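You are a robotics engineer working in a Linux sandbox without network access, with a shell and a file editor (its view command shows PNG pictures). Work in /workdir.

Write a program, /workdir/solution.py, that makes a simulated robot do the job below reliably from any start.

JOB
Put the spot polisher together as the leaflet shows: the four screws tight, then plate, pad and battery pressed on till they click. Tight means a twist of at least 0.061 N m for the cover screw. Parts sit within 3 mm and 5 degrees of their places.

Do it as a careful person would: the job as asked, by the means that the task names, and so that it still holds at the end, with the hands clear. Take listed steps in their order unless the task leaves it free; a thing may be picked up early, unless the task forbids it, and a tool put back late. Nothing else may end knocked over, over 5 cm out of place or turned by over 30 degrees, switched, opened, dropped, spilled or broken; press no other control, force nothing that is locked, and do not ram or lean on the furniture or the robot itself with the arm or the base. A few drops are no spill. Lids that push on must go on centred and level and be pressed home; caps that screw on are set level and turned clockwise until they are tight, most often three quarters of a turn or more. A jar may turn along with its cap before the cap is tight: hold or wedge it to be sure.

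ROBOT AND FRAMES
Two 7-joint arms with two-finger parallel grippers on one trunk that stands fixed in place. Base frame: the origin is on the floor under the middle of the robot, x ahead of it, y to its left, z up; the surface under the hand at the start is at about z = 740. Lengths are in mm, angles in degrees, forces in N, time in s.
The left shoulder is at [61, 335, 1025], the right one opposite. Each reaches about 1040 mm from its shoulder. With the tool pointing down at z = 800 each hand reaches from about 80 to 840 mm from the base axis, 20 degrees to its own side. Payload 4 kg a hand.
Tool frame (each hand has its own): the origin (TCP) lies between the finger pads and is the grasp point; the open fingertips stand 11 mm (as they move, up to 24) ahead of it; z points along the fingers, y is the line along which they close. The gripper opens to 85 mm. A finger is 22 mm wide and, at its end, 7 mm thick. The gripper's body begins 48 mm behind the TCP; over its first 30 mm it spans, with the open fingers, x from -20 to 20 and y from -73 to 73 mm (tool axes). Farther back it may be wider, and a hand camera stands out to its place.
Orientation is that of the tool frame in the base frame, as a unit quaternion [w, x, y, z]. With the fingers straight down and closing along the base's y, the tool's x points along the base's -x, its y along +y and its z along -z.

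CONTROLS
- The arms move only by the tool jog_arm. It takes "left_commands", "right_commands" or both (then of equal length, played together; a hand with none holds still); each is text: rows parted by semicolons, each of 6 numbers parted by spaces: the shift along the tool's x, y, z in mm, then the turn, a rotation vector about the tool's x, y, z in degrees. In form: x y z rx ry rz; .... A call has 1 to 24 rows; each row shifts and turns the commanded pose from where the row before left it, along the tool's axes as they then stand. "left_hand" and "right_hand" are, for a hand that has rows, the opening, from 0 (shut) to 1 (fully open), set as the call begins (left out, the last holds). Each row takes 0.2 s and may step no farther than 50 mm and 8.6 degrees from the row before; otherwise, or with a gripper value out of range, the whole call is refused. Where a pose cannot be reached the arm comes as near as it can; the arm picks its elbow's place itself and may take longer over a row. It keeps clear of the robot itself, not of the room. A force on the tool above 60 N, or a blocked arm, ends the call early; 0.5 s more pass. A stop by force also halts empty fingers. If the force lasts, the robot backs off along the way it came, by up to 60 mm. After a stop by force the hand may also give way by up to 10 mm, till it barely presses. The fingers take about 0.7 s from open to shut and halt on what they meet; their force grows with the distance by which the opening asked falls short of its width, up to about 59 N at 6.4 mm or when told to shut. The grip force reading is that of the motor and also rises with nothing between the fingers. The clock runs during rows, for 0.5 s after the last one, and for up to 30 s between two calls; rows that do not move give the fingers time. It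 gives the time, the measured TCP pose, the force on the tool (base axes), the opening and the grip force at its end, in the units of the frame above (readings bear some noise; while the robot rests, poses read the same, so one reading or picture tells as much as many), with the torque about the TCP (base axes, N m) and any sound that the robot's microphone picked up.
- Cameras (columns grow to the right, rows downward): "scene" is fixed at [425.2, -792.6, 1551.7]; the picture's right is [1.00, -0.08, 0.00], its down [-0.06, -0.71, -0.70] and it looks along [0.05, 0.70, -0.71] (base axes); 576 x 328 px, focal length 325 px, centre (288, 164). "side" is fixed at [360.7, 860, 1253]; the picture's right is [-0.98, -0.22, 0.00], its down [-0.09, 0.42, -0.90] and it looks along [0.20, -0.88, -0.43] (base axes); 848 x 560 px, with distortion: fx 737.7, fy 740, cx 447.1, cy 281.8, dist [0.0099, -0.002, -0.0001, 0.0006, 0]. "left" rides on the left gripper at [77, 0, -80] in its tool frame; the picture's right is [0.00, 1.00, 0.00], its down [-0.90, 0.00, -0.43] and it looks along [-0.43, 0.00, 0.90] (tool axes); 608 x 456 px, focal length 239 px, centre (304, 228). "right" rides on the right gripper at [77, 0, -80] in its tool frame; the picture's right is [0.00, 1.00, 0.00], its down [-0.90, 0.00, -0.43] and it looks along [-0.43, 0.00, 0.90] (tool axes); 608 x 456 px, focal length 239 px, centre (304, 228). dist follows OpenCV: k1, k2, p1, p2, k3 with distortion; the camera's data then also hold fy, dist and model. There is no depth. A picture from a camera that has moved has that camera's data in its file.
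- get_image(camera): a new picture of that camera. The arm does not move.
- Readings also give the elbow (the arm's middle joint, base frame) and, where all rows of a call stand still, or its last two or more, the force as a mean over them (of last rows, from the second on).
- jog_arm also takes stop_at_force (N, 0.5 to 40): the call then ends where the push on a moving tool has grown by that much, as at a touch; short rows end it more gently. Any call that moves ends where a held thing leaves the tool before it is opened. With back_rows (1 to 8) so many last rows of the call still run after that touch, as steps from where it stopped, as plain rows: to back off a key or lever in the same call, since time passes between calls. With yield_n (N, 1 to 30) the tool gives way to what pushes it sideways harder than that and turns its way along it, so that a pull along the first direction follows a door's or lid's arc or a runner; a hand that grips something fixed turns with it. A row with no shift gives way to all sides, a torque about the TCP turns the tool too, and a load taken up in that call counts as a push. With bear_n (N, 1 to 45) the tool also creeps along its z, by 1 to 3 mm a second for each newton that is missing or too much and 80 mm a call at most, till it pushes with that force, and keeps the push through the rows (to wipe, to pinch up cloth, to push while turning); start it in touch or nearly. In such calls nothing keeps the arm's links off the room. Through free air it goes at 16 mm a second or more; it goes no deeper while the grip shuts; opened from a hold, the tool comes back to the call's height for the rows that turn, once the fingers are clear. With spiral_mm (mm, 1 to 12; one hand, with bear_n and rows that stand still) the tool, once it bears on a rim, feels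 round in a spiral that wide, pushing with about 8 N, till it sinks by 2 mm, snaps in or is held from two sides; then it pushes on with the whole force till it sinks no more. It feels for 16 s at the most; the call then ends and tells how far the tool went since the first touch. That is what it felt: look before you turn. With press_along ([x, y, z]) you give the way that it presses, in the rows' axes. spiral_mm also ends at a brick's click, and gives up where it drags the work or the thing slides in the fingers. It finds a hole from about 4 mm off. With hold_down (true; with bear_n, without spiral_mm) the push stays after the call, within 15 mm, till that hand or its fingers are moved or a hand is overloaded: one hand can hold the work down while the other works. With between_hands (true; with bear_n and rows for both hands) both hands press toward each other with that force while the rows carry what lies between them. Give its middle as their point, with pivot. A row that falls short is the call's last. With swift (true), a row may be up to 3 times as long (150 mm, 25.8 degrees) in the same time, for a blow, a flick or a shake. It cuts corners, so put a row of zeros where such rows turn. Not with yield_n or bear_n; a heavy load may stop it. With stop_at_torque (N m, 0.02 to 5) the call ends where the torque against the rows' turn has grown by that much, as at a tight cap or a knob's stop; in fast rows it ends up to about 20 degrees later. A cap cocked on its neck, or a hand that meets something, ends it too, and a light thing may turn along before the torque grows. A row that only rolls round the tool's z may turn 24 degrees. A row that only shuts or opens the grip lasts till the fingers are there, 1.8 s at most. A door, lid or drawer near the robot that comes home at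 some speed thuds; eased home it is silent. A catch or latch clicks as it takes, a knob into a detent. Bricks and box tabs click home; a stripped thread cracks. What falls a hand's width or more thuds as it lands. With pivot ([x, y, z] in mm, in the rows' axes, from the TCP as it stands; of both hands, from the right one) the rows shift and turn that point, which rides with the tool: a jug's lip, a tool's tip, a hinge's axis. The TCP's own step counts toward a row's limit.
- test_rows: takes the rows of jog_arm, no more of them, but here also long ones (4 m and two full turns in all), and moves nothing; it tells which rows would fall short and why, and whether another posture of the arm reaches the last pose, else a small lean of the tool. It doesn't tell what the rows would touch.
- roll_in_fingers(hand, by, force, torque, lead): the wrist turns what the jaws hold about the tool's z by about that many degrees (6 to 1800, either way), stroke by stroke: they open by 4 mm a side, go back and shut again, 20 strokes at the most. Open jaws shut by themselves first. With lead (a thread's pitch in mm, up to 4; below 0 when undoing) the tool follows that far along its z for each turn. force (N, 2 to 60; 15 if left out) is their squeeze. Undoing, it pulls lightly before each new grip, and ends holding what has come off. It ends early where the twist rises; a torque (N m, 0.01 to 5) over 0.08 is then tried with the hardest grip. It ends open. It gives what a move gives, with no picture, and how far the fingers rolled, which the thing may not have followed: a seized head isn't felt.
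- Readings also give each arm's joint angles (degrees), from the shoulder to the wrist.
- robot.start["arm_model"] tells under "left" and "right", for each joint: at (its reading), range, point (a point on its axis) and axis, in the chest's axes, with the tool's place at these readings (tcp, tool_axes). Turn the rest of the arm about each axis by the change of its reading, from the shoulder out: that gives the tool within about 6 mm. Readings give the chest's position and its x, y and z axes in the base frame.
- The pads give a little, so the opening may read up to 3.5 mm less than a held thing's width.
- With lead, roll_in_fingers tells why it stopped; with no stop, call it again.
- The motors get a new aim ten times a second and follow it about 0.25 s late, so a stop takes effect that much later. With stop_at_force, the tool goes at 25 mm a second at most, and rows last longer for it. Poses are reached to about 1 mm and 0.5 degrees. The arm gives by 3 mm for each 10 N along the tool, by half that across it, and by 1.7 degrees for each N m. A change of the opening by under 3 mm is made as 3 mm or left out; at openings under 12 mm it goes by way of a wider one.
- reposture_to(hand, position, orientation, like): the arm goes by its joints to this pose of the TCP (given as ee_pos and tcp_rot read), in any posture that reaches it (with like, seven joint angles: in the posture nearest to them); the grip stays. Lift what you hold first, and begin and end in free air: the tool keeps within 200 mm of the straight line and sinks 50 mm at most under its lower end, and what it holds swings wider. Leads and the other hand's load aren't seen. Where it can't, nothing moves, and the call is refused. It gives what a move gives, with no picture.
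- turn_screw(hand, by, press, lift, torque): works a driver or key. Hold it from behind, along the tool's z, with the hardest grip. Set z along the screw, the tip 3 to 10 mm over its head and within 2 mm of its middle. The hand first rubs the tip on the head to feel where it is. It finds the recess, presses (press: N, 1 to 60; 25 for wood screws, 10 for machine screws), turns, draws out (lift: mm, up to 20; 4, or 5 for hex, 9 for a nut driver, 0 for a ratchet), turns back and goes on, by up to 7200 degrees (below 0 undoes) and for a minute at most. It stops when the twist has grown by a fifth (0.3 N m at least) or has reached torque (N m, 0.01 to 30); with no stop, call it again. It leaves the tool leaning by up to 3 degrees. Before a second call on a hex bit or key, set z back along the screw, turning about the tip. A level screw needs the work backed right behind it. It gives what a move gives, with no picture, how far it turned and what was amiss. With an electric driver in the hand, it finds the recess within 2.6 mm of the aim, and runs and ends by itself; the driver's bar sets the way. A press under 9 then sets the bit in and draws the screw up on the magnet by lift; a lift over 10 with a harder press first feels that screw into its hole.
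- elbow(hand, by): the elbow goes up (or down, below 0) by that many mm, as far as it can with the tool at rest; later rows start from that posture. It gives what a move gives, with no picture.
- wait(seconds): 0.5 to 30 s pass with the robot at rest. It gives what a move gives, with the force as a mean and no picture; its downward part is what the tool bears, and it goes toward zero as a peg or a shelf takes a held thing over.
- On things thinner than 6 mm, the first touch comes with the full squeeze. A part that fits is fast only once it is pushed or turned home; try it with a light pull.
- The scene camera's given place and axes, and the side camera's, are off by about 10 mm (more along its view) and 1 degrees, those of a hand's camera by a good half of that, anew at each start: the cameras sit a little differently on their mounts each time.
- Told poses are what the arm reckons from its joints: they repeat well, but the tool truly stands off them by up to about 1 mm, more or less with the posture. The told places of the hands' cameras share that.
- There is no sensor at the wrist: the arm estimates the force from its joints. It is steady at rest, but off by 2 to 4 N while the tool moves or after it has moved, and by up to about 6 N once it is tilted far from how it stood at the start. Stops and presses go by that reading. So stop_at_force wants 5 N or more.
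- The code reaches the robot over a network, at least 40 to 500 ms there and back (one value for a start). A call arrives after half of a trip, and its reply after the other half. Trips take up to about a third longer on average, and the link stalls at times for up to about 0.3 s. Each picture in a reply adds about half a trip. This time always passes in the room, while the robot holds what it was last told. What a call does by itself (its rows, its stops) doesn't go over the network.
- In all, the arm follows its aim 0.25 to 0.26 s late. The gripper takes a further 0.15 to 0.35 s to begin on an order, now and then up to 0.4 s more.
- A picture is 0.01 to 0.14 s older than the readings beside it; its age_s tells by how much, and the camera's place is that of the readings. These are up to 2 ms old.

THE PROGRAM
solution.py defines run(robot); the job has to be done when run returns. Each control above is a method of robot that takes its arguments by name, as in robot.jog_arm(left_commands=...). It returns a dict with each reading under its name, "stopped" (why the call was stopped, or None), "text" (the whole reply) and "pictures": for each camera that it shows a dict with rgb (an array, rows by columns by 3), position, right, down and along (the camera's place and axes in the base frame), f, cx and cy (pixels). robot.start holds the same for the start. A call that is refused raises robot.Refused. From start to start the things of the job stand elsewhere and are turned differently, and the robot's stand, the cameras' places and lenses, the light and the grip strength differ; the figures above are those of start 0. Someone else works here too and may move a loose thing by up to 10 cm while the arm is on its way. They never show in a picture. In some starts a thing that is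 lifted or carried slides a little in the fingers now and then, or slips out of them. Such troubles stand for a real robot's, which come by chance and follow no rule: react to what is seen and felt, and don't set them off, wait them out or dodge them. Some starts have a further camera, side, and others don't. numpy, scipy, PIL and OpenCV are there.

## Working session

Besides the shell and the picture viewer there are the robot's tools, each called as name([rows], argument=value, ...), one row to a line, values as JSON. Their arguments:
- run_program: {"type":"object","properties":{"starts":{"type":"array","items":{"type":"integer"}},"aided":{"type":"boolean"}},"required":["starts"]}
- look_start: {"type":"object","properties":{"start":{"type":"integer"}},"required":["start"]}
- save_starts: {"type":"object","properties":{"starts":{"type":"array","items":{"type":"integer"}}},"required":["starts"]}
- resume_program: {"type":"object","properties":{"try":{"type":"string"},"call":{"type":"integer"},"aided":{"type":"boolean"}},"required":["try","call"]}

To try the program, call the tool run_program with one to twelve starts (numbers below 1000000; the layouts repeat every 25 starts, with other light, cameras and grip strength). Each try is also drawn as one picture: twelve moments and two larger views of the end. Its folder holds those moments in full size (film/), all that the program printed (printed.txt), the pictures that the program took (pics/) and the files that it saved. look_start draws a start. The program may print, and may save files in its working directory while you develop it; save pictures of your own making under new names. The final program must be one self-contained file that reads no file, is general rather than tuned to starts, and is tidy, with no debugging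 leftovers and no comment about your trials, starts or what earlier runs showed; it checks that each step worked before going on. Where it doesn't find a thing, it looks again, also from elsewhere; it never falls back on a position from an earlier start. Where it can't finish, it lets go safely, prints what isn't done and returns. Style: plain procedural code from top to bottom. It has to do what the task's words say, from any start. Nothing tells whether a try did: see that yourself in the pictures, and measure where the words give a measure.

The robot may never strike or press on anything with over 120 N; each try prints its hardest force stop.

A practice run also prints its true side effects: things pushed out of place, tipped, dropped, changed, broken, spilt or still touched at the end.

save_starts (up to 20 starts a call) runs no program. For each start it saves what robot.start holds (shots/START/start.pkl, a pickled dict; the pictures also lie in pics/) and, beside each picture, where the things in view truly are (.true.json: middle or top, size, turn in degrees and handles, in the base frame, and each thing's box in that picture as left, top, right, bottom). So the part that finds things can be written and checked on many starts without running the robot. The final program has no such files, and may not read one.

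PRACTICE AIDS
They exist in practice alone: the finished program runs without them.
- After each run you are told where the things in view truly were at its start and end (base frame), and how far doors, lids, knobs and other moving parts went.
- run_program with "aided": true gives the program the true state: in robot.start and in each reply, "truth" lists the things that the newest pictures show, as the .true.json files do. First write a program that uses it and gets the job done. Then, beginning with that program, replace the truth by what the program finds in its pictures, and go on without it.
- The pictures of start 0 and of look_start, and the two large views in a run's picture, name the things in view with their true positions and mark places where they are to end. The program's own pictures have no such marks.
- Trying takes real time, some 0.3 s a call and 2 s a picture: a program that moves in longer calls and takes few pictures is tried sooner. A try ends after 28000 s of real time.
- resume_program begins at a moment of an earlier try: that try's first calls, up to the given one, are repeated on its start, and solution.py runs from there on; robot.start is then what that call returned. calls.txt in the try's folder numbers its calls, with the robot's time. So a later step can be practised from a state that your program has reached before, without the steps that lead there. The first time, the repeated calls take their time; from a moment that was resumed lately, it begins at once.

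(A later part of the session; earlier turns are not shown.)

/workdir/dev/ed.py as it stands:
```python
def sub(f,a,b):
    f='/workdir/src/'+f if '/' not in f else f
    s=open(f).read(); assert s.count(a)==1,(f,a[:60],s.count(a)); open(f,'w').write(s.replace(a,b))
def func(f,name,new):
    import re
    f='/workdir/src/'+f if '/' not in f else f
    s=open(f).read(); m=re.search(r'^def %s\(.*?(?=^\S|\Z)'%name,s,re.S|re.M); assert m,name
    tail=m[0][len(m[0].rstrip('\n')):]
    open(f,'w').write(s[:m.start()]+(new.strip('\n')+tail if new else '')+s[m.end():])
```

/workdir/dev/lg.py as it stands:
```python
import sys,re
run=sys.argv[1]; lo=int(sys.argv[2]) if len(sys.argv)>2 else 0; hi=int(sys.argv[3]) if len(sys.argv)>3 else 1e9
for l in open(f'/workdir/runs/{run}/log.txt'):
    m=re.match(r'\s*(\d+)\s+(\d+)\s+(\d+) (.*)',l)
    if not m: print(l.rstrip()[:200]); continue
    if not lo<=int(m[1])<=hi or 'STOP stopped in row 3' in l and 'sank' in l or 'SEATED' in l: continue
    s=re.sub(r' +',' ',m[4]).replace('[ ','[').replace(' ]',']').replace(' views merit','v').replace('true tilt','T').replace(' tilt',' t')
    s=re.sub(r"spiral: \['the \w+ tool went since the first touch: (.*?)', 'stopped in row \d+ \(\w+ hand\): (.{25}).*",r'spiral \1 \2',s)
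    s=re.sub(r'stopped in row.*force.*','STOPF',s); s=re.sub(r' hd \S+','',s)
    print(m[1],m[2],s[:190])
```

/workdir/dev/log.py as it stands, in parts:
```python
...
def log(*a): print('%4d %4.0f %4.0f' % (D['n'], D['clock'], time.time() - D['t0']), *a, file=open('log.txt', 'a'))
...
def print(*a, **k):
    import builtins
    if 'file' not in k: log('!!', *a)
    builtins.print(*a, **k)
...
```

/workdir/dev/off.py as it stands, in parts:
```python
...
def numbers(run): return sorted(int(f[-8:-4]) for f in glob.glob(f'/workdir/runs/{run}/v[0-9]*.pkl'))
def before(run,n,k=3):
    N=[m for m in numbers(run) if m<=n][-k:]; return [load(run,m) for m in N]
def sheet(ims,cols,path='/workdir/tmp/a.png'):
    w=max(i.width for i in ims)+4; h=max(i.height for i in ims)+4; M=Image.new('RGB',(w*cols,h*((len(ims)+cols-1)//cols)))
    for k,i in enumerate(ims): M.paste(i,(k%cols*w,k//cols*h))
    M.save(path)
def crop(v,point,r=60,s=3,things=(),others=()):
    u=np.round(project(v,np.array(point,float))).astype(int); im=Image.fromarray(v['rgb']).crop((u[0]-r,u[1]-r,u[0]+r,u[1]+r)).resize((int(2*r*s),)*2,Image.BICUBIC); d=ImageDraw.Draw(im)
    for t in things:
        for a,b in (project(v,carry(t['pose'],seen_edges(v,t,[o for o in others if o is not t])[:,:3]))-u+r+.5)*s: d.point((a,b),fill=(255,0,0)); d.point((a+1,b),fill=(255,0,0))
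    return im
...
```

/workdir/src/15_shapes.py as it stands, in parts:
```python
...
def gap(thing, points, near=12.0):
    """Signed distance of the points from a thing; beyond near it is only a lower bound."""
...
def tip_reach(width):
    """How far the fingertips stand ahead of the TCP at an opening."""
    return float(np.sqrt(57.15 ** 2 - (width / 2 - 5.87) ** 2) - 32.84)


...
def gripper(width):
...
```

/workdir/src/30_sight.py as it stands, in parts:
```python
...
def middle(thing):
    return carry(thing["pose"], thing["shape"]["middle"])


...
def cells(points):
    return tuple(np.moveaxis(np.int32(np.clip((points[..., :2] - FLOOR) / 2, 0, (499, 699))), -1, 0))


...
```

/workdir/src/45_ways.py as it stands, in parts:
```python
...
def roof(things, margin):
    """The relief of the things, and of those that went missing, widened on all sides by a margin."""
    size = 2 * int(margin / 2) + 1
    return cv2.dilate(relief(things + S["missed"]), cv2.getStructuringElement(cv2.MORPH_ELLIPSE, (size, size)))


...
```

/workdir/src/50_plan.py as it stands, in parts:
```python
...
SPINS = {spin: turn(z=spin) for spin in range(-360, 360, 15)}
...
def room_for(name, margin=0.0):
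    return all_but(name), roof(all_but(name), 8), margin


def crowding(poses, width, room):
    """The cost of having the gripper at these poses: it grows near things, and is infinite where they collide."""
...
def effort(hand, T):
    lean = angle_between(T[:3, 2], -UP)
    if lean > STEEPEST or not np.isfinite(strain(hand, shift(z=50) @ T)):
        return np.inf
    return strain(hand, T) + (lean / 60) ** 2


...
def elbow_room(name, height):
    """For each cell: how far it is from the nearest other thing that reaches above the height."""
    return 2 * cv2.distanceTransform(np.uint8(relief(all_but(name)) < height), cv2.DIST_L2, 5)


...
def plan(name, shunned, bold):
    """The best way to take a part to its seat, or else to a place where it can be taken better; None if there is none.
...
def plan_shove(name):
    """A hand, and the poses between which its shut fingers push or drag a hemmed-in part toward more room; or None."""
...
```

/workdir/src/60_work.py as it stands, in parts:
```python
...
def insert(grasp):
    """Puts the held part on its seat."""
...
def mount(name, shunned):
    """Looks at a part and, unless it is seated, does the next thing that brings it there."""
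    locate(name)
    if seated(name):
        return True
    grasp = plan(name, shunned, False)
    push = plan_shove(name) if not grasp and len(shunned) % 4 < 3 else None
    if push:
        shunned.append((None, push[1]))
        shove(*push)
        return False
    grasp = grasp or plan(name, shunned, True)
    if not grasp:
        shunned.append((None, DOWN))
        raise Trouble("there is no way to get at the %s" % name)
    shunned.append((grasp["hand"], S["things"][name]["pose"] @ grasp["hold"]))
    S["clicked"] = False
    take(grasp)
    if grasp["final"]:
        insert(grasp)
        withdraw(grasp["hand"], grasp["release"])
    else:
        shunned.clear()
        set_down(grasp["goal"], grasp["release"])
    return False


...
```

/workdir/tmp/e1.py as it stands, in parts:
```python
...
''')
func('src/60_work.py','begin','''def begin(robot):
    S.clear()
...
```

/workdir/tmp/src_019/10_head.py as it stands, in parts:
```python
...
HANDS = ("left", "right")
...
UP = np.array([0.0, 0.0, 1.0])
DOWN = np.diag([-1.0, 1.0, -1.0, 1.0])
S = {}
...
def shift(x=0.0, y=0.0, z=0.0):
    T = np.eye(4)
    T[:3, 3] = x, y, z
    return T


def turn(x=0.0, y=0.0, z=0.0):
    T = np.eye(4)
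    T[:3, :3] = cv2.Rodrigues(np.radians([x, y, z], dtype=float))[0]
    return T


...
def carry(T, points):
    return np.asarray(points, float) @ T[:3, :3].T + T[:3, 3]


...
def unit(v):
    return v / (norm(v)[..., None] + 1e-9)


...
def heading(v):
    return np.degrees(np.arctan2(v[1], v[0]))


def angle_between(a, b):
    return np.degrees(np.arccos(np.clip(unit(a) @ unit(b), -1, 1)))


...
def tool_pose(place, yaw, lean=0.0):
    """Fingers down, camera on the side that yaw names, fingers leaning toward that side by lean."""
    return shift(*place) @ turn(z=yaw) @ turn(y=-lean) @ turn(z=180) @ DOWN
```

run_program(starts=[102,106,113,115], aided=true)

```text
start 102: the program ran to its end; ended at 791 s after 344 calls; force stops 0; side effects: none; picture: runs/029_start102/film.png
truly, at the start (base frame, mm): small red bearing middle [441.0, 107.0, 746.0], turned -171.0 degrees; spindle gear middle [786.0, -93.0, 780.0], turned -85.0 degrees; gear cover middle [673.0, 426.0, 751.0], turned -77.0 degrees; large blue bearing middle [431.0, 183.0, 747.0], turned -161.0 degrees; spindle spacer middle [509.0, 231.0, 744.0], turned 8.0 degrees; brass counterweight middle [466.0, 297.0, 746.0], turned 6.0 degrees; head shroud middle [480.0, -59.0, 761.0], turned 118.0 degrees; cover screw middle [363.0, -68.0, 743.0], turned -130.0 degrees; cover screw middle [754.0, 34.0, 743.0], turned -32.0 degrees; cover screw middle [687.0, -305.0, 743.0], turned -130.0 degrees; cover screw middle [368.0, -274.0, 743.0], turned 140.0 degrees; backing plate middle [705.0, 137.0, 755.0], turned -5.0 degrees; spot pad middle [767.0, 245.0, 751.0], turned 51.0 degrees; slim battery pack middle [891.0, -179.0, 769.0], turned 90.0 degrees; tee hex key middle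 [605.0, -295.0, 797.0], turned -90.0 degrees
truly, at the end (base frame, mm): small red bearing middle [580.0, 140.0, 788.0], turned -107.0 degrees; spindle gear middle [580.0, 140.0, 825.0], turned -48.0 degrees; gear cover middle [580.0, 140.0, 814.0], turned -90.0 degrees; large blue bearing middle [431.0, 183.0, 747.0], turned -161.0 degrees; spindle spacer middle [509.0, 231.0, 744.0], turned 8.0 degrees; brass counterweight middle [466.0, 297.0, 746.0], turned 6.0 degrees; head shroud middle [480.0, -59.0, 761.0], turned 118.0 degrees; cover screw middle [553.0, 167.0, 807.0], turned -91.0 degrees; cover screw middle [607.0, 167.0, 807.0], turned 75.0 degrees; cover screw middle [607.0, 113.0, 807.0], turned 80.0 degrees; cover screw middle [553.0, 113.0, 807.0], turned -108.0 degrees; backing plate middle [705.0, 137.0, 755.0], turned -5.0 degrees; spot pad middle [767.0, 245.0, 751.0], turned 51.0 degrees; slim battery pack middle [891.0, -179.0, 769.0], turned 90.0 degrees; tee hex key middle [605.0, -295.0, 797.0], turned -90.0 degrees
the red bearing is no longer where it was; trying again
the screw 3 slipped out; trying again
The spot polisher is assembled.

start 106: the program ran to its end; ended at 648 s after 264 calls; force stops 0; side effects: none; picture: runs/029_start106/film.png
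truly, at the start (base frame, mm): small red bearing middle [470.0, 331.0, 746.0], turned -142.0 degrees; spindle gear middle [799.0, -333.0, 780.0], turned -105.0 degrees; gear cover middle [807.0, 315.0, 751.0], turned 34.0 degrees; large blue bearing middle [523.0, 102.0, 747.0], turned -84.0 degrees; spindle spacer middle [819.0, 7.0, 744.0], turned -173.0 degrees; brass counterweight middle [504.0, 179.0, 746.0], turned -48.0 degrees; head shroud middle [372.0, 177.0, 761.0], turned 112.0 degrees; cover screw middle [531.0, -307.0, 743.0], turned -107.0 degrees; cover screw middle [499.0, -304.0, 743.0], turned 103.0 degrees; cover screw middle [476.0, -392.0, 743.0], turned 164.0 degrees; backing plate middle [466.0, -2.0, 755.0], turned 86.0 degrees; spot pad middle [718.0, 207.0, 751.0], turned -138.0 degrees; slim battery pack middle [822.0, -75.0, 769.0], turned -4.0 degrees; tee hex key middle [655.0, -295.0, 797.0], turned -90.0 degrees
truly, at the end (base frame, mm): small red bearing middle [630.0, 140.0, 788.0], turned 6.0 degrees; spindle gear middle [630.0, 140.0, 825.0], turned -95.0 degrees; gear cover middle [630.0, 139.0, 814.0], turned 0.0 degrees; large blue bearing middle [523.0, 102.0, 747.0], turned -84.0 degrees; spindle spacer middle [819.0, 7.0, 744.0], turned -173.0 degrees; brass counterweight middle [504.0, 179.0, 746.0], turned -48.0 degrees; head shroud middle [339.0, 217.0, 761.0], turned 110.0 degrees; cover screw middle [657.0, 167.0, 807.0], turned 141.0 degrees; cover screw middle [603.0, 113.0, 807.0], turned -135.0 degrees; cover screw middle [657.0, 113.0, 807.0], turned -70.0 degrees; cover screw middle [603.0, 167.0, 807.0], turned 127.0 degrees; backing plate middle [466.0, -2.0, 755.0], turned 86.0 degrees; spot pad middle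 [718.0, 207.0, 751.0], turned -138.0 degrees; slim battery pack middle [822.0, -75.0, 769.0], turned -4.0 degrees; tee hex key middle [655.0, -295.0, 797.0], turned -90.0 degrees
The spot polisher is assembled.

start 113: the program ran to its end; ended at 1536 s after 575 calls; force stops 0; side effects: none; picture: runs/029_start113/film.png
truly, at the start (base frame, mm): small red bearing middle [709.0, 388.0, 746.0], turned -102.0 degrees; spindle gear middle [661.0, -297.0, 780.0], turned 60.0 degrees; gear cover middle [713.0, 463.0, 751.0], turned -76.0 degrees; large blue bearing middle [731.0, 281.0, 747.0], turned 94.0 degrees; spindle spacer middle [680.0, 302.0, 744.0], turned -35.0 degrees; brass counterweight middle [554.0, 308.0, 746.0], turned 174.0 degrees; head shroud middle [463.0, 277.0, 761.0], turned -131.0 degrees; cover screw middle [667.0, -142.0, 743.0], turned -36.0 degrees; cover screw middle [520.0, -144.0, 743.0], turned 108.0 degrees; cover screw middle [367.0, 11.0, 743.0], turned -87.0 degrees; cover screw middle [415.0, -70.0, 743.0], turned -170.0 degrees; backing plate middle [712.0, 84.0, 755.0], turned 153.0 degrees; spot pad middle [708.0, -13.0, 751.0], turned 99.0 degrees; slim battery pack middle [458.0, 47.0, 769.0], turned -170.0 degrees; tee hex key middle [605.0, -245.0, 797.0], turned -90.0 degrees
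truly, at the end (base frame, mm): small red bearing middle [580.0, 189.0, 788.0], turned 83.0 degrees; spindle gear middle [580.0, 189.0, 825.0], turned 112.0 degrees; gear cover middle [580.0, 190.0, 814.0], turned -180.0 degrees; large blue bearing middle [731.0, 281.0, 747.0], turned 94.0 degrees; spindle spacer middle [680.0, 302.0, 744.0], turned -35.0 degrees; brass counterweight middle [554.0, 308.0, 746.0], turned 174.0 degrees; head shroud middle [463.0, 277.0, 761.0], turned -131.0 degrees; cover screw middle [671.0, -176.0, 743.0], turned -17.0 degrees; cover screw middle [607.0, 217.0, 807.0], turned 40.0 degrees; cover screw middle [553.0, 163.0, 807.0], turned -162.0 degrees; cover screw middle [553.0, 217.0, 807.0], turned -102.0 degrees; backing plate middle [712.0, 84.0, 755.0], turned 153.0 degrees; spot pad middle [708.0, -13.0, 751.0], turned 99.0 degrees; slim battery pack middle [458.0, 47.0, 769.0], turned -170.0 degrees; tee hex key middle [605.0, -245.0, 797.0], turned -90.0 degrees
the screw 2 is no longer where it was; trying again
there is no way to get at the screw 4; trying again
there is no way to get at the screw 4; trying again
there is no way to get at the screw 4; trying again
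there is no way to get at the screw 4; trying again
there is no way to get at the screw 4; trying again
there is no way to get at the screw 4; trying again
there is no way to get at the screw 4; trying again
there is no way to get at the screw 4; trying again
there is no way to get at the screw 4; trying again
there is no way to get at the screw 4; trying again
there is no way to get at the screw 4; trying again
there is no way to get at the screw 4; trying again
there is no way to get at the screw 4; trying again
Stopped: the work on the screw 4 does not check out. Not done: mount screw 4.

start 115: the program ran to its end; ended at 943 s after 396 calls; force stops 0; side effects: none; picture: runs/029_start115/film.png
truly, at the start (base frame, mm): small red bearing middle [465.0, 121.0, 746.0], turned -177.0 degrees; spindle gear middle [492.0, -100.0, 780.0], turned -178.0 degrees; gear cover middle [578.0, 374.0, 751.0], turned -110.0 degrees; large blue bearing middle [868.0, 387.0, 747.0], turned 65.0 degrees; spindle spacer middle [760.0, 142.0, 744.0], turned 111.0 degrees; brass counterweight middle [736.0, 4.0, 746.0], turned -78.0 degrees; head shroud middle [793.0, 347.0, 761.0], turned -77.0 degrees; cover screw middle [704.0, 82.0, 743.0], turned 146.0 degrees; cover screw middle [845.0, -169.0, 743.0], turned -67.0 degrees; cover screw middle [769.0, -364.0, 743.0], turned -26.0 degrees; cover screw middle [523.0, -185.0, 743.0], turned -87.0 degrees; backing plate middle [719.0, 253.0, 755.0], turned -148.0 degrees; spot pad middle [487.0, 35.0, 751.0], turned 100.0 degrees; slim battery pack middle [484.0, -257.0, 769.0], turned 128.0 degrees; tee hex key middle [655.0, -295.0, 797.0], turned -90.0 degrees
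truly, at the end (base frame, mm): small red bearing middle [629.0, 140.0, 788.0], turned 160.0 degrees; spindle gear middle [629.0, 141.0, 825.0], turned -120.0 degrees; gear cover middle [630.0, 140.0, 814.0], turned -90.0 degrees; large blue bearing middle [868.0, 387.0, 747.0], turned 65.0 degrees; spindle spacer middle [760.0, 142.0, 744.0], turned 111.0 degrees; brass counterweight middle [736.0, 4.0, 746.0], turned -78.0 degrees; head shroud middle [793.0, 347.0, 761.0], turned -77.0 degrees; cover screw middle [657.0, 167.0, 807.0], turned 43.0 degrees; cover screw middle [603.0, 167.0, 807.0], turned 112.0 degrees; cover screw middle [657.0, 113.0, 807.0], turned -107.0 degrees; cover screw middle [603.0, 113.0, 807.0], turned -110.0 degrees; backing plate middle [719.0, 253.0, 755.0], turned -148.0 degrees; spot pad middle [487.0, 35.0, 751.0], turned 100.0 degrees; slim battery pack middle [483.0, -257.0, 769.0], turned 129.0 degrees; tee hex key middle [655.0, -295.0, 797.0], turned -90.0 degrees
the spindle does not go onto its seat; trying again
the cover slipped out; trying again
the screw 3 slipped out; trying again
The spot polisher is assembled.
```

```bash
cd /workdir; python3 dev/lg.py 029_start113 150 | grep -v "hold slid\|took\|press aim" | cut -c1-200 | head -60; grep -h "peck" runs/029_*/log.txt | cut -c1-150
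```

```text
153 358  peck high 6.1 [534.3 216.1 834.1] [0.2 1.3] F [-2.1, -1.8, 9.6] w 8.1 
157 363  peck high 0.2 [531.5 216.2 834.1] [-0.3 0.8] F [-0.4, -0.8, 2.1] w 8.1 
157 363  pecked True
167 384  seen screw 1 3v 0.56 [556.4 215.8 813.1] t 22.8 yaw -147.4 | err [1.4 -1.2 0.1] T 22 yaw 123.0 1s
167 384  plan left w8 pitch20 lean11 x0.0 d4.5 o28/20 c3.8 [553.1 162.3 800.8] 1s
176 403  peck high 0.2 [547.4 159. 839.9] [0.4 0.2] F [-2.0, -0.2, -0.6] w 8.1 
176 403  pecked True
184 419  seen screw 1 3v 0.63 [553.3 162.1 807.4] t 0.8 yaw -120.1 | err [0.3 -0.9 0.4] T 0 yaw -162.0 1s
184 419 == mount screw 2
193 438  seen screw 2 3v 0.68 [518.6 -145.6 744.7] t 84.0 yaw -135.2 | err [-1.4 -1.6 1.7] T 83 yaw 108.0 1s
193 438  plan left w8 pitch-30 lean54 x-8.5 d3.0 o14/20 c7.7 [607.2 216.2 800.8] 0s
196 450 !! the screw 2 is no longer where it was; trying again
205 470  seen screw 2 3v 0.57 [514.3 -63.7 744.5] t 84.0 yaw 151.5 | err [-0.7 0.3 1.5] T 84 yaw -119.0 1s
214 485  seen screw 2 3v 0.59 [514.2 -63.7 744.8] t 84.0 yaw 158.7 | err [-0.8 0.3 1.8] T 84 yaw -119.0 1s
214 485  plan right w8 pitch-40 lean44 x-8.5 d3.0 o14/20 c9.9 [553.2 216.3 802.8] 1s
224 512  peck high 0.9 [533.1 216.2 834.5] [-0.4 0.7] F [-1.0, 0.5, 2.8] w 8.1 
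224 512  pecked True
235 536  seen screw 2 3v 0.57 [553.6 211.7 813.] t 12.1 yaw -152.0 | err [0.6 -3.3 0.] T 21 yaw 44.0 2s
235 536  plan left w8 pitch0 lean12 x0.0 d4.5 o28/20 c3.3 [607.2 216.2 800.8] 1s
244 553  peck high 7.9 [607.7 216.4 840.9] [0.4 0.3] F [-2.2, -0.6, 1.8] w 8.1 STOPF
248 558  peck high 7.7 [609. 216.7 840.9] [-0. 0.6] F [-1.4, -0.1, 1.2] w 8.1 STOPF
252 564  peck high 8.0 [606.3 216. 840.9] [-0.2 -0.1] F [-1.3, 0.1, 0.5] w 8.1 STOPF
256 569  peck high 7.9 [607.4 217.6 840.9] [0.8 -0.6] F [-2.1, -0.4, 0.9] w 8.1 STOPF
260 574  peck high 7.8 [608. 215.1 840.9] [-0.1 0.] F [-1.9, -0.7, 0.6] w 8.1 STOPF
264 580  peck high 1.4 [610.2 217. 840.9] [0.2 -0.5] F [-0.9, -0.4, 3.5] w 8.1 
264 580  pecked True
274 595  seen screw 2 3v 0.65 [610. 217.2 813.9] t 23.7 yaw 160.3 | err [1. -0.8 0.9] T 21 yaw 111.0 1s
274 595  plan left w8 pitch0 lean24 x0.0 d6.5 o28/20 c3.3 [607.1 162.2 800.8] 0s
283 612  peck high 7.7 [607.3 162. 839.] [0.2 -0.2] F [-1.7, 0.1, 0.2] w 8.1 STOPF
287 617  peck high 8.3 [608.5 161.3 839.] [0.3 -0.1] F [-1.9, -0.4, 1.3] w 8.1 STOPF
291 622  peck high 4.4 [606.1 162.7 839.] [0.1 0.5] F [-3.8, -0.4, 6.5] w 8.1 
291 622  pecked True
300 637  seen screw 2 3v 0.61 [749.8 195.7 745.2] t 84.0 yaw 88.4 | err [-1.2 -1.3 2.2] T 83 yaw -160.0 1s
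309 652  seen screw 2 3v 0.71 [751.6 196.4 744.3] t 84.0 yaw 179.5 | err [0.6 -0.6 1.3] T 83 yaw -160.0 1s
309 652  plan left w8 pitch-30 lean54 x-8.5 d3.0 o28/20 c7.0 [607.2 216.2 800.8] 1s
320 678  peck high 0.1 [616.2 231.8 835.5] [0.6 -0.3] F [-0.4, -1.0, 0.1] w 8.1 
320 678  pecked True
329 693  seen screw 2 3v 0.57 [607.3 216.1 807.2] t 0.2 yaw 59.9 | err [0.3 -0.9 0.2] T 0 yaw 40.0 1s
329 693 == mount screw 3
337 705  seen screw 3 3v 0.70 [415.1 -70.9 744.5] t 84.0 yaw 70.5 | err [0.1 -0.9 1.5] T 83 yaw -170.0 1s
337 705  plan left STAGE w8 pitch-80 lean4 x-5.0 d3.0 o28/20 c12.4 [445.7 -109.8 743.7] 25s
345 746  lower from 12 high -0.5 [-0.1 0.4] F [-1.6, -0.4, 0.9] 
356 764  seen screw 3 3v 0.73 [441.3 -98.7 744.6] t 84.0 yaw -62.8 | err [-1.7 -0.7 1.6] T 83 yaw 3.0 1s
356 764  plan right w8 pitch40 lean44 x8.5 d3.0 o28/20 c6.9 [553.2 216.3 802.8] 1s
367 793  peck high -0.3 [533. 216.2 834.1] [-0.7 0.5] F [-0.9, -0.2, 1.2] w 8.1 
367 793  pecked True
377 814  seen screw 3 3v 0.57 [553.3 216.2 807.1] t 0.7 yaw 180.0 | err [0.3 -0.8 0.1] T 0 yaw -102.0 1s
377 814 == mount screw 4
386 833 stock table 740.8 H [580.1 189.3 740.8] missing [] 0.59 0s
396 850  seen screw 4 3v 0.48 [667.2 -142.6 744.8] t 84.0 yaw 76.4 | err [0.2 -0.6 1.8] T 83 yaw -36.0 2s
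396 850  no plan
402 890  shoved right [657.4 -114.7 765.6] [657.4 -159.7 765.6] [657.5 -159.5 795.7]
412 906  seen screw 4 3v 0.44 [669.9 -176.8 745.1] t 84.0 yaw 7.1 | err [-1.1 -0.8 2.1] T 83 yaw -17.0 2s
438 951 stock table 740.8 H [580.1 189.3 740.8] missing [] 0.47 3s
448 972  seen screw 4 3v 0.38 [534.6 230.9 756.2] t 152.4 yaw -111.2 | err [-18.4 13.9 -50.8] T 0 yaw -102.0 2s
457 990 stock table 740.8 H [580.1 189.3 740.8] missing ['screw 4'] 1s
466 1003 stock table 740.8 H [580.1 189.3 740.8] missing [] 0.57 0s
474 1014  seen screw 4 3v 0.56 [669.8 -176.6 745.1] t 84.0 yaw -164.4 | err [-1.2 -0.6 2.1] T 83 yaw -17.0 1s
474 1014  no plan
474 1014  no plan
 167  382  549    peck high 0.4 [616.9 184.2 834.9] [-0.1  0.5] F [1.5, 0.2, -1.1] w 8.0 
 167  382  549   pecked True
 195  440  619    peck high -0.4 [535.4 177.  834.3] [0.  0.3] F [-3.5, 0.1, 3.2] w 7.6 
 195  440  619   pecked True
 271  608  852    peck high 0.2 [542.8  95.2 834.3] [ 0.2 -0.2] F [-0.8, -0.9, -1.1] w 8.0 
 271  608  852   pecked True
 333  766 1083    peck high -0.1 [606.9  94.9 835.7] [-0.4  0.5] F [-0.7, 0.1, 2.8] w 8.0 
 333  766 1083   pecked True
 148  348  499    peck high 0.4 [603.6  94.6 835.3] [-0.3 -0.2] F [-0.9, 1.1, -0.9] w 8.1 
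 148  348  499   pecked True
 174  420  596    peck high 0.2 [584.7 177.5 830. ] [-0.4 -0.3] F [-1.5, 0.6, 4.5] w 8.1 
 174  420  596   pecked True
 204  486  674    peck high 0.3 [657.5  92.  833.7] [-0.4 -0.2] F [-1.0, 1.3, 0.7] w 8.1 
 204  486  674   pecked True
 253  621  875    peck high 0.3 [657.5 184.4 835.2] [-0.   0.3] F [1.0, 0.1, -0.9] w 8.1 
 253  621  875   pecked True
 149  352  510    peck high 6.2 [532.9 216.2 834.1] [0.2 0.7] F [-0.9, -1.8, 10.2] w 8.1 
 153  358  521    peck high 6.1 [534.3 216.1 834.1] [0.2 1.3] F [-2.1, -1.8, 9.6] w 8.1 
 157  363  530    peck high 0.2 [531.5 216.2 834.1] [-0.3  0.8] F [-0.4, -0.8, 2.1] w 8.1 
 157  363  530   pecked True
 176  403  578    peck high 0.2 [547.4 159.  839.9] [0.4 0.2] F [-2.0, -0.2, -0.6] w 8.1 
 176  403  578   pecked True
 224  512  711    peck high 0.9 [533.1 216.2 834.5] [-0.4  0.7] F [-1.0, 0.5, 2.8] w 8.1 
 224  512  711   pecked True
 244  553  771    peck high 7.9 [607.7 216.4 840.9] [0.4 0.3] F [-2.2, -0.6, 1.8] w 8.1 STOPF
 248  558  782    peck high 7.7 [609.  216.7 840.9] [-0.   0.6] F [-1.4, -0.1, 1.2] w 8.1 STOPF
 252  564  793    peck high 8.0 [606.3 216.  840.9] [-0.2 -0.1] F [-1.3, 0.1, 0.5] w 8.1 STOPF
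 256  569  803    peck high 7.9 [607.4 217.6 840.9] [ 0.8 -0.6] F [-2.1, -0.4, 0.9] w 8.1 STOPF
 260  574  814    peck high 7.8 [608.  215.1 840.9] [-0.1  0. ] F [-1.9, -0.7, 0.6] w 8.1 STOPF
 264  580  826    peck high 1.4 [610.2 217.  840.9] [ 0.2 -0.5] F [-0.9, -0.4, 3.5] w 8.1 
 264  580  826   pecked True
 283  612  875    peck high 7.7 [607.3 162.  839. ] [ 0.2 -0.2] F [-1.7, 0.1, 0.2] w 8.1 STOPF
 287  617  885    peck high 8.3 [608.5 161.3 839. ] [ 0.3 -0.1] F [-1.9, -0.4, 1.3] w 8.1 STOPF
 291  622  897    peck high 4.4 [606.1 162.7 839. ] [0.1 0.5] F [-3.8, -0.4, 6.5] w 8.1 
 291  622  897   pecked True
 320  678  974    peck high 0.1 [616.2 231.8 835.5] [ 0.6 -0.3] F [-0.4, -1.0, 0.1] w 8.1 
 320  678  974   pecked True
 367  793 1131    peck high -0.3 [533.  216.2 834.1] [-0.7  0.5] F [-0.9, -0.2, 1.2] w 8.1 
 367  793 1131   pecked True
 189  452  641    peck high 0.2 [602.3  94.9 835. ] [-0.2 -0.6] F [1.0, -0.7, 1.0] w 8.0 
 189  452  641   pecked True
 218  514  725    peck high -0.1 [656.2  92.7 833.5] [0.3 0.5] F [-4.3, -2.3, 3.5] w 8.0 
 218  514  725   pecked True
 334  789 1113    peck high -0.0 [664.9 182.5 835.2] [ 0.3 -0.3] F [-0.7, 1.9, 1.0] w 8.0 
 334  789 1113   pecked True
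 381  913 1275    peck high 9.3 [602.  184.7 835.1] [1.7 0.3] F [-0.5, 2.5, -0.6] w 8.0 STOPF
 385  919 1285    peck high 0.1 [602.  186.1 835.1] [ 0.2 -0.6] F [-1.5, -0.2, 0.5] w 8.0 
 385  919 1285   pecked True
```

```bash
cd /workdir; cat > tmp/t1.py <<'E'
exec(open('dev/off.py').read())
N=numbers('029_start113'); print([n for n in N if 385<n<490])
V=before('029_start113',482,3)
x=S['things']['screw 4']; print(middle(x), x['pose'][:3,2], S['things']['body']['pose'][:3,3], S['things']['key stand']['pose'][:3,3], S['things']['block']['pose'][:3,3])
sheet([crop(v,middle(x),80,2.5,[x]) for v in V],3)
t=time.time(); r=plan_shove('screw 4'); print(r,time.time()-t)
for k,t in S['things'].items(): print(k,middle(t))
E
python3 tmp/t1.py
```

```text
[386, 389, 393, 396, 399, 405, 408, 412, 415, 417, 419, 421, 423, 425, 428, 430, 432, 434, 436, 438, 441, 445, 448, 451, 454, 457, 460, 463, 466, 468, 471, 474, 476, 479, 482, 484, 487]
[ 670.68 -176.76  744.3 ] [-0.11  0.99  0.1 ] [580.15 189.26 740.79] [ 579.57 -200.97  740.59] [ 709.51 -161.02  740.81]
None 9.60013484954834
body [580.04  82.26 773.79]
key stand [ 579.57 -200.97  795.59]
block [ 709.51 -161.02  751.81]
leaflet [901.37 209.41 876.37]
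pad [707.97 -13.98 751.72]
shroud [463.24 276.9  761.89]
battery [458.21  46.15 769.71]
plate [711.61  83.3  756.35]
counterweight [553.95 306.69 746.54]
blue bearing [731.11 279.76 747.68]
spacer [680.57 301.09 745.17]
red bearing [580.15 189.26 788.69]
spindle [580.15 189.26 825.29]
cover [580.15 189.26 814.44]
screw 1 [553.13 162.27 808.29]
screw 2 [607.17 216.25 808.29]
screw 3 [553.17 216.28 808.29]
screw 4 [ 670.68 -176.76  744.3 ]
```

View /workdir/tmp/a.png

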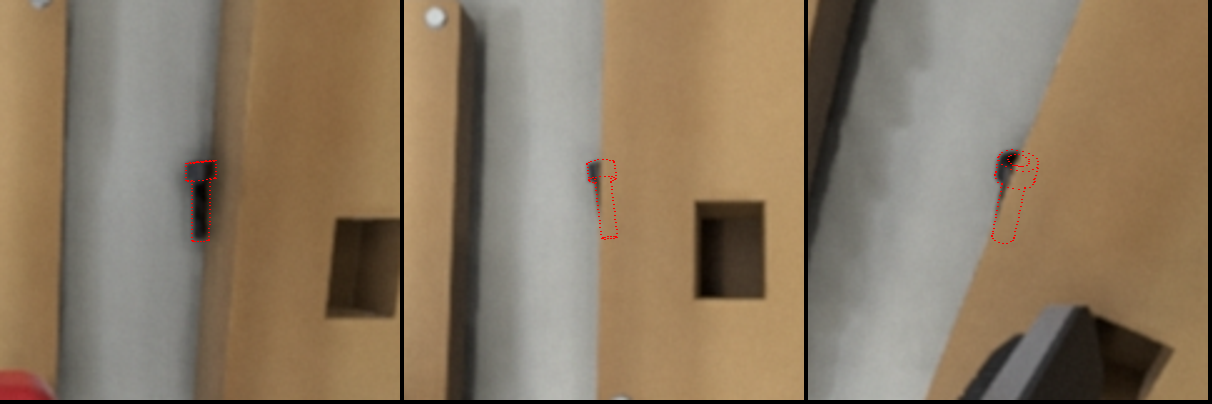

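```bash
cd /workdir; python3 - <<'E'
import sys; sys.path.insert(0,'dev')
from ed import *
func('src/50_plan.py','plan_shove','''def plan_shove(name):
    """A hand, and the poses between which its shut fingers push or drag a hemmed-in part toward more room; or None."""
    thing, room, choices = S["things"][name], room_for(name, 0.3), []
    skin = carry(thing["pose"], thing["shape"]["skin"])
    floor, peak = skin[:, 2].min(), skin[skin[:, 2] > skin[:, 2].max() - 0.7].mean(axis=0)
    clear, alone = elbow_room(name, floor + 2.5), ([thing], roof([thing], 8))
    for bearing in range(0, 360, 15):
        step, across = SPINS[bearing][:3, :2].T
        spare = np.minimum([clear[cells(skin + length * step)].min() for length in range(0, 160, 12)], 30)
        free = np.cumprod(spare >= spare[0] - 2)
        behind = middle(thing) + (((skin - middle(thing)) @ step).min() - 16) * step
        touches = [((*behind[:2], floor + 1.2 + lean / 6), lean, False) for lean in (0, 15, 30)] + [(peak - 3.5 * UP, 0, True)]
        for yaw, (place, lean, on_top) in itertools.product((0, 90, 180, 270), touches if free[3] else []):
            T = tool_pose(place, bearing + yaw, lean) @ shift(z=-tip_reach(0))
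            cost, hand = min((effort(hand, T) + effort(hand, shift(*45 * step) @ T), hand) for hand in HANDS)
            cost += 4 * on_top + step[0] / 2 - (spare[3] + (spare * free).mean()) / 5
            if np.isfinite(cost):
                choices += [(cost + abs(side) / 6, hand, shift(*side * across) @ T, step, on_top) for side in np.arange(-12, 13, 1.5)]
    for _, hand, T, step, on_top in sorted(choices, key=lambda choice: choice[0]):
        poses = [shift(*length * step + rise * UP) @ T for length in (0, 15, 30, 45) for rise in (0, 30)]
        if all(np.isfinite(crowding(part, 0, room)) for part in (poses[:1], poses)):
            meets = np.isinf(crowding(poses[::2], 0, (*alone, -1.5)))
            if meets and (on_top or np.isfinite(crowding(poses[:2], 0, (*alone, 0)))):
                return hand, poses[0], poses[-2]
    return None
''')
E
cat > tmp/t1.py <<'E'
exec(open('dev/off.py').read())
for run,n in ('029_start113',399),('029_start113',482),('027_start103',286),('027_start103',304),('027_start103',349):
    V=before(run,n,1)
    t=time.time(); r=plan_shove('screw 4'); x=S['things']['screw 4']
    print(n,middle(x),r and (r[0],r[1][:3,3],r[2][:3,3],round(heading(r[1][:3,0])),round(angle_between(r[1][:3,2],-UP))),time.time()-t)
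E
python3 tmp/t1.py; grep -l shoved runs/*/log.txt
```

```text
399 [ 666.41 -142.83  743.99] ('right', array([ 660.41, -114.67,  765.6 ]), array([ 660.41, -159.67,  765.6 ]), 0, 0) 1.2297801971435547
482 [ 670.68 -176.76  744.3 ] ('right', array([ 659.55, -170.72,  769.7 ]), array([ 647.91, -127.26,  769.7 ]), 15, 0) 2.771214008331299
286 [ 605.75 -257.54  744.06] ('right', array([ 635.24, -254.57,  765.67]), array([ 591.78, -242.93,  765.67]), 75, 0) 0.3821263313293457
304 [ 583.52 -260.86  744.01] ('right', array([ 611.2 , -253.36,  765.64]), array([ 566.2 , -253.36,  765.64]), 0, 0) 0.5492959022521973
349 [ 594.31 -260.39  744.19] ('right', array([ 622.  , -252.89,  765.79]), array([ 577.  , -252.89,  765.79]), 0, 0) 0.5718748569488525
runs/021_start9/log.txt
runs/024_start22/log.txt
runs/026_start21/log.txt
runs/027_start103/log.txt
runs/027_start106/log.txt
runs/027_start108/log.txt
runs/027_start110/log.txt
runs/029_start102/log.txt
runs/029_start113/log.txt
runs/029_start115/log.txt
```

```bash
cd /workdir; python3 - <<'E'
import sys; sys.path.insert(0,'dev')
from ed import *
f='src/50_plan.py'
sub(f,"cost += 4 * on_top + step[0] / 2","cost += 5 * on_top + step[0] / 2")
sub(f,"""            if np.isfinite(cost):
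                choices += [(cost + abs(side) / 6, hand, shift(*side * across) @ T, step, on_top) for side in np.arange(-12, 13, 1.5)]
""","""            sides = np.arange(-12, 13, 1.5) / (1 + on_top) if np.isfinite(cost) else []
            choices += [(cost + abs(side) / 6, hand, shift(*side * across) @ T, step, on_top) for side in sides]
""")
E
cat > tmp/t1.py <<'E'
exec(open('dev/off.py').read())
import re
cases=[('029_start113',482,'screw 4'),('027_start103',304,'screw 4')]
for f in sorted(glob.glob('runs/*/log.txt')):
    L=open(f).read().split('\n')
    for l in L:
        if ' == ' in l: name=l.split('== mount ')[-1]
        if 'shoved' in l and f>'runs/026': cases.append((f.split('/')[1],int(l.split()[0]),name,re.sub(' +',' ',l[16:80])))
for run,n,name,*l in cases:
    V=before(run,n,1)
    t=time.time(); r=plan_shove(name); x=S['things'][name]
    print(run,n,middle(x).round(),r and (r[0],r[1][:3,3].round(),r[2][:2,3].round(),round(heading(r[1][:3,0])),round(angle_between(r[1][:3,2],-UP))),round(time.time()-t,1),l)
E
python3 tmp/t1.py
```

```text
029_start113 482 [ 671. -177.  744.] None 3.6 []
027_start103 304 [ 584. -261.  744.] ('right', array([ 611., -253.,  766.]), array([ 566., -253.]), 0, 0) 0.6 []
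026_start21 273 [ 554. -258.  744.] ('right', array([ 546., -254.,  770.]), array([ 502., -242.]), -15, 0) 0.8 [' shoved right [ 545.6 -254.4 770.8] [ 502.1 -242.8 770.8] [ 50']
026_start21 288 [ 553. -259.  745.] ('right', array([ 545., -255.,  770.]), array([ 501., -243.]), -15, 0) 0.9 [' shoved right [ 544.7 -255.6 771.2] [ 505.7 -233.1 771.2] [ 50']
027_start103 214 [ 662. -245.  744.] ('right', array([ 661., -273.,  766.]), array([ 661., -228.]), 0, 0) 0.4 [' shoved right [ 656.1 -272.7 765.7] [ 656.1 -227.7 765.7] [ 65']
027_start103 286 [ 606. -258.  744.] ('right', array([ 635., -255.,  766.]), array([ 592., -243.]), 75, 0) 0.4 [' shoved right [ 633.3 -251.5 765.7] [ 588.3 -251.5 765.7] [ 58']
027_start106 198 [624. 206. 744.] ('left', array([610., 208., 767.]), array([642., 239.]), -135, 30) 1.2 [' shoved left [604.9 207.9 767.2] [636.7 239.7 767.2] [637. 239.']
027_start108 214 [ 634. -197.  743.] ('right', array([ 639., -225.,  765.]), array([ 639., -180.]), 90, 0) 0.8 [' shoved right [ 640.2 -225.1 765.1] [ 640.2 -180.1 765.1] [ 64']
027_start110 169 [ 759. -246.  743.] ('right', array([ 759., -274.,  765.]), array([ 771., -230.]), -15, 0) 0.3 [' shoved right [ 758.9 -273.6 764.9] [ 758.9 -228.6 764.9] [ 75']
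029_start102 294 [ 686. -305.  744.] ('right', array([ 694., -310.,  770.]), array([ 682., -354.]), 75, 0) 0.8 [' shoved right [ 693.8 -310.2 769.7] [ 671.3 -349.1 769.7] [ 67']
029_start113 402 [ 666. -143.  744.] ('right', array([ 660., -115.,  766.]), array([ 660., -160.]), 0, 0) 1.3 [' shoved right [ 657.4 -114.7 765.6] [ 657.4 -159.7 765.6] [ 65']
029_start115 260 [809. 108. 744.] ('left', array([803., 136., 767.]), array([803.,  91.]), 0, 15) 0.2 [' shoved left [816.9 134.2 767.3] [794.4 95.2 767.3] [794.5 95.']
```

```bash
cd /workdir; cat > tmp/t1.py <<'E'
exec(open('dev/off.py').read())
V=before('029_start113',482,1); name='screw 4'
thing=S['things'][name]; room=room_for(name,.3); alone=[thing],roof([thing],8)
skin=carry(thing['pose'],thing['shape']['skin']); floor=skin[:,2].min()
for bearing in 90,270:
  step,across=SPINS[bearing][:3,:2].T
  behind = middle(thing) + (((skin - middle(thing)) @ step).min() - 16) * step
  for yaw in 0,90,180,270:
    for side in np.array([7.5,9,10.5,12])*(1 if bearing==90 else -1):
        T=shift(*side*across)@tool_pose((*behind[:2],floor+1.2),bearing+yaw,0)@shift(z=-tip_reach(0))
        poses = [shift(*length * step + rise * UP) @ T for length in (0, 15, 30, 45) for rise in (0, 30)]
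        pts=np.vstack([carry(P,gripper(0)['skin']) for P in poses])
        g={k:round(float(gap(t,pts,7).min()),1) for k,t in S['things'].items()}
        print(bearing,yaw,side,T[:3,3],round(effort('right',T),1),{k:v for k,v in g.items() if v<3})
E
python3 tmp/t1.py
```

```text
90 0 7.5 [ 663.18 -204.49  765.91] 0.1 {'key stand': -4.6, 'block': -2.7, 'screw 4': -1.4}
90 0 9.0 [ 661.68 -204.49  765.91] 0.1 {'key stand': -4.6, 'block': -1.2, 'screw 4': -1.0}
90 0 10.5 [ 660.18 -204.49  765.91] 0.1 {'key stand': -6.1, 'block': 0.3, 'screw 4': -1.0}
90 0 12.0 [ 658.68 -204.49  765.91] 0.1 {'key stand': -6.7, 'block': 1.8, 'screw 4': -0.1}
90 90 7.5 [ 663.18 -204.49  765.91] 1.6 {'key stand': -4.1, 'block': -0.7, 'screw 4': -2.0}
90 90 9.0 [ 661.68 -204.49  765.91] 1.6 {'key stand': -2.6, 'block': 0.8, 'screw 4': -2.0}
90 90 10.5 [ 660.18 -204.49  765.91] 1.6 {'key stand': -1.1, 'block': 2.3, 'screw 4': -2.0}
90 90 12.0 [ 658.68 -204.49  765.91] 1.6 {'key stand': 0.4, 'screw 4': -1.1}
90 180 7.5 [ 663.18 -204.49  765.91] 0.2 {'key stand': -4.6, 'block': -2.7, 'screw 4': -1.4}
90 180 9.0 [ 661.68 -204.49  765.91] 0.2 {'key stand': -4.6, 'block': -1.2, 'screw 4': -1.0}
90 180 10.5 [ 660.18 -204.49  765.91] 0.2 {'key stand': -6.1, 'block': 0.3, 'screw 4': -1.0}
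90 180 12.0 [ 658.68 -204.49  765.91] 0.2 {'key stand': -6.7, 'block': 1.8, 'screw 4': -0.1}
90 270 7.5 [ 663.18 -204.49  765.91] 0.0 {'key stand': -1.9, 'block': -0.7, 'screw 4': -2.0}
90 270 9.0 [ 661.68 -204.49  765.91] 0.0 {'key stand': -3.4, 'block': 0.8, 'screw 4': -2.0}
90 270 10.5 [ 660.18 -204.49  765.91] 0.0 {'key stand': -4.9, 'block': 2.3, 'screw 4': -2.0}
90 270 12.0 [ 658.68 -204.49  765.91] 0.0 {'key stand': -5.7, 'screw 4': -1.1}
270 0 -7.5 [ 663.18 -148.78  765.91] 0.3 {'key stand': -4.6, 'block': -2.7, 'screw 4': -1.4}
270 0 -9.0 [ 661.68 -148.78  765.91] 0.3 {'key stand': -4.6, 'block': -1.2, 'screw 4': -0.9}
270 0 -10.5 [ 660.18 -148.78  765.91] 0.3 {'key stand': -6.1, 'block': 0.3, 'screw 4': -0.9}
270 0 -12.0 [ 658.68 -148.78  765.91] 0.3 {'key stand': -6.7, 'block': 1.8, 'screw 4': -0.5}
270 90 -7.5 [ 663.18 -148.78  765.91] 0.0 {'key stand': 0.1, 'block': -0.7, 'screw 4': -2.0}
270 90 -9.0 [ 661.68 -148.78  765.91] 0.0 {'key stand': -0.5, 'block': 0.8, 'screw 4': -2.1}
270 90 -10.5 [ 660.18 -148.78  765.91] 0.0 {'key stand': -0.5, 'block': 2.3, 'screw 4': -2.1}
270 90 -12.0 [ 658.68 -148.78  765.91] 0.0 {'key stand': -1.6, 'screw 4': -1.1}
270 180 -7.5 [ 663.18 -148.78  765.91] 0.1 {'key stand': -4.6, 'block': -2.7, 'screw 4': -1.4}
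270 180 -9.0 [ 661.68 -148.78  765.91] 0.1 {'key stand': -4.6, 'block': -1.2, 'screw 4': -0.9}
270 180 -10.5 [ 660.18 -148.78  765.91] 0.1 {'key stand': -6.1, 'block': 0.3, 'screw 4': -0.9}
270 180 -12.0 [ 658.68 -148.78  765.91] 0.1 {'key stand': -6.7, 'block': 1.8, 'screw 4': -0.5}
270 270 -7.5 [ 663.18 -148.78  765.91] 1.4 {'key stand': -3.8, 'block': -0.7, 'screw 4': -2.0}
270 270 -9.0 [ 661.68 -148.78  765.91] 1.4 {'key stand': -2.6, 'block': 0.8, 'screw 4': -2.1}
270 270 -10.5 [ 660.18 -148.78  765.91] 1.4 {'key stand': -1.1, 'block': 2.3, 'screw 4': -2.1}
270 270 -12.0 [ 658.68 -148.78  765.91] 1.4 {'key stand': 0.4, 'screw 4': -1.1}
```

```bash
cd /workdir; python3 - <<'E'
import sys; sys.path.insert(0,'dev')
from ed import *
f='src/50_plan.py'
sub(f,"""        touches = [((*behind[:2], floor + 1.2 + lean / 6), lean, False) for lean in (0, 15, 30)] + [(peak - 3.5 * UP, 0, True)]
        for yaw, (place, lean, on_top) in itertools.product((0, 90, 180, 270), touches if free[3] else []):
            T = tool_pose(place, bearing + yaw, lean) @ shift(z=-tip_reach(0))
""","""        touches = [((*behind[:2], floor + 1.2 + lean / 6 + abs(roll) / 8), lean, roll, False)
                   for lean, roll in ((0, 0), (15, 0), (30, 0), (0, 20), (0, -20))] + [(peak - 3.5 * UP, 0, 0, True)]
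        for yaw, (place, lean, roll, on_top) in itertools.product((0, 90, 180, 270), touches if free[3] else []):
            T = tool_pose(place, bearing + yaw, lean) @ turn(x=roll) @ shift(z=-tip_reach(0))
""")
sub(f,"""            sides = np.arange(-12, 13, 1.5) / (1 + on_top) if np.isfinite(cost) else []
""","""            sides = np.arange(-12, 13, 1.5) * ((0.7 if yaw % 180 else 0.45) if on_top else 1) if np.isfinite(cost) else []
""")
E
cat > tmp/t1.py <<'E'
exec(open('dev/off.py').read())
import re
cases=[('029_start113',482,'screw 4'),('027_start103',304,'screw 4')]
for f in sorted(glob.glob('runs/*/log.txt')):
    L=open(f).read().split('\n')
    for l in L:
        if ' == ' in l: name=l.split('== mount ')[-1]
        if 'shoved' in l and f>'runs/026': cases.append((f.split('/')[1],int(l.split()[0]),name))
for run,n,name,*l in cases:
    V=before(run,n,1)
    t=time.time(); r=plan_shove(name); x=S['things'][name]
    print(run,n,middle(x).round(),r and (r[0],r[1][:3,3].round(),r[2][:2,3].round(),round(heading(r[1][:3,0])),r[1][:3,2]),round(time.time()-t,1),l)
E
python3 tmp/t1.py
```

```text
029_start113 482 [ 671. -177.  744.] ('right', array([ 660., -141.,  767.]), array([ 660., -186.]), 0, array([-0.  , -0.34, -0.94])) 1.8 []
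027_start103 304 [ 584. -261.  744.] ('right', array([ 611., -253.,  766.]), array([ 566., -253.]), 0, array([ 0.,  0., -1.])) 1.0 []
026_start21 273 [ 554. -258.  744.] ('right', array([ 546., -254.,  770.]), array([ 502., -242.]), -15, array([ 0.,  0., -1.])) 1.6 []
026_start21 288 [ 553. -259.  745.] ('right', array([ 545., -255.,  770.]), array([ 501., -243.]), -15, array([ 0.,  0., -1.])) 1.7 []
027_start103 214 [ 662. -245.  744.] ('right', array([ 661., -273.,  766.]), array([ 661., -228.]), 0, array([ 0.,  0., -1.])) 0.5 []
027_start103 286 [ 606. -258.  744.] ('right', array([ 635., -255.,  766.]), array([ 592., -243.]), 75, array([ 0.,  0., -1.])) 0.6 []
027_start106 198 [624. 206. 744.] ('left', array([610., 208., 767.]), array([642., 239.]), -135, array([-0.35, -0.35, -0.87])) 1.9 []
027_start108 214 [ 634. -197.  743.] ('right', array([ 644., -166.,  766.]), array([ 655., -209.]), -75, array([-0.33, -0.09, -0.94])) 0.8 []
027_start110 169 [ 759. -246.  743.] ('right', array([ 759., -282.,  766.]), array([ 770., -239.]), -15, array([ 0.09,  0.33, -0.94])) 0.4 []
029_start102 294 [ 686. -305.  744.] ('right', array([ 694., -310.,  770.]), array([ 682., -354.]), 75, array([ 0.,  0., -1.])) 1.2 []
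029_start113 402 [ 666. -143.  744.] ('right', array([ 660., -115.,  766.]), array([ 660., -160.]), 0, array([ 0.,  0., -1.])) 1.6 []
029_start115 260 [809. 108. 744.] ('left', array([801., 136., 767.]), array([801.,  91.]), -90, array([ 0.34, -0.  , -0.94])) 0.3 []
```

```bash
cd /workdir; python3 - <<'E'
import sys; sys.path.insert(0,'dev')
from ed import *
f='src/50_plan.py'
sub(f,'''def plan_shove(name):
    """A hand, and the poses between which its shut fingers push or drag a hemmed-in part toward more room; or None."""
''','''def plan_shove(name, drift):
    """A hand, and the poses between which its shut fingers push or drag a hemmed-in part toward more room; or None.

    drift is the way in which it was last shoved."""
''')
sub(f,"""    clear, alone = elbow_room(name, floor + 2.5), ([thing], roof([thing], 8))
""","""    clear, headroom, alone = elbow_room(name, floor + 2.5), elbow_room(name, floor + 60), ([thing], roof([thing], 8))
""")
sub(f,"""        behind = middle(thing) +""","""        gain = (spare[3] + (spare * free).mean()) / 5 + min(headroom[cells(peak + 90 * step)], 90) / 25 + step @ drift
        behind = middle(thing) +""")
sub(f,"cost += 5 * on_top + step[0] / 2 - (spare[3] + (spare * free).mean()) / 5","cost += 5 * on_top + step[0] / 2 - gain")
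f='src/60_work.py'
sub(f,"""    push = plan_shove(name) if not grasp and len(shunned) % 4 < 3 else None
    if push:
        shunned.append((None, push[1]))
""","""    drift = next((step for hand, step in shunned[::-1] if hand is None), np.zeros(3))
    push = plan_shove(name, drift) if not grasp and len(shunned) % 4 < 3 else None
    if push:
        shunned.append((None, unit((push[2] - push[1])[:3, 3])))
""")
sub(f,"shunned.append((None, DOWN))","shunned.append((None, drift))")
E
cat > tmp/t1.py <<'E'
exec(open('dev/off.py').read())
for run,n in ('029_start113',402),('029_start113',482),('027_start103',286):
  V=before(run,n,1); name='screw 4'; x=S['things'][name]; d=np.zeros(3)
  for k in range(5):
    p=plan(name,[],False)
    if p: print('plan',p['final'],p['cost']); break
    r=plan_shove(name,d)
    print(run,n,middle(x).round(),r and (r[0],r[1][:3,3].round(),r[2][:2,3].round(),round(heading(r[1][:3,0])),r[1][:3,2]))
    if not r: break
    d=unit((r[2]-r[1])[:3,3]); x['pose']=shift(*36*d)@x['pose']
E
python3 tmp/t1.py
```

```text
029_start113 402 [ 666. -143.  744.] ('right', array([ 660., -171.,  766.]), array([ 660., -126.]), 0, array([ 0.,  0., -1.]))
029_start113 402 [ 666. -107.  744.] ('right', array([ 660., -135.,  766.]), array([660., -90.]), 0, array([ 0.,  0., -1.]))
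plan False 13.250152445552235
029_start113 482 [ 671. -177.  744.] ('right', array([ 660., -141.,  767.]), array([ 660., -186.]), 0, array([-0.  , -0.34, -0.94]))
029_start113 482 [ 671. -213.  744.] None
027_start103 286 [ 606. -258.  744.] ('right', array([ 635., -255.,  766.]), array([ 592., -243.]), 75, array([ 0.,  0., -1.]))
027_start103 286 [ 571. -248.  744.] ('right', array([ 599., -248.,  766.]), array([ 554., -248.]), 0, array([ 0.,  0., -1.]))
plan True 8.757923026051335
```

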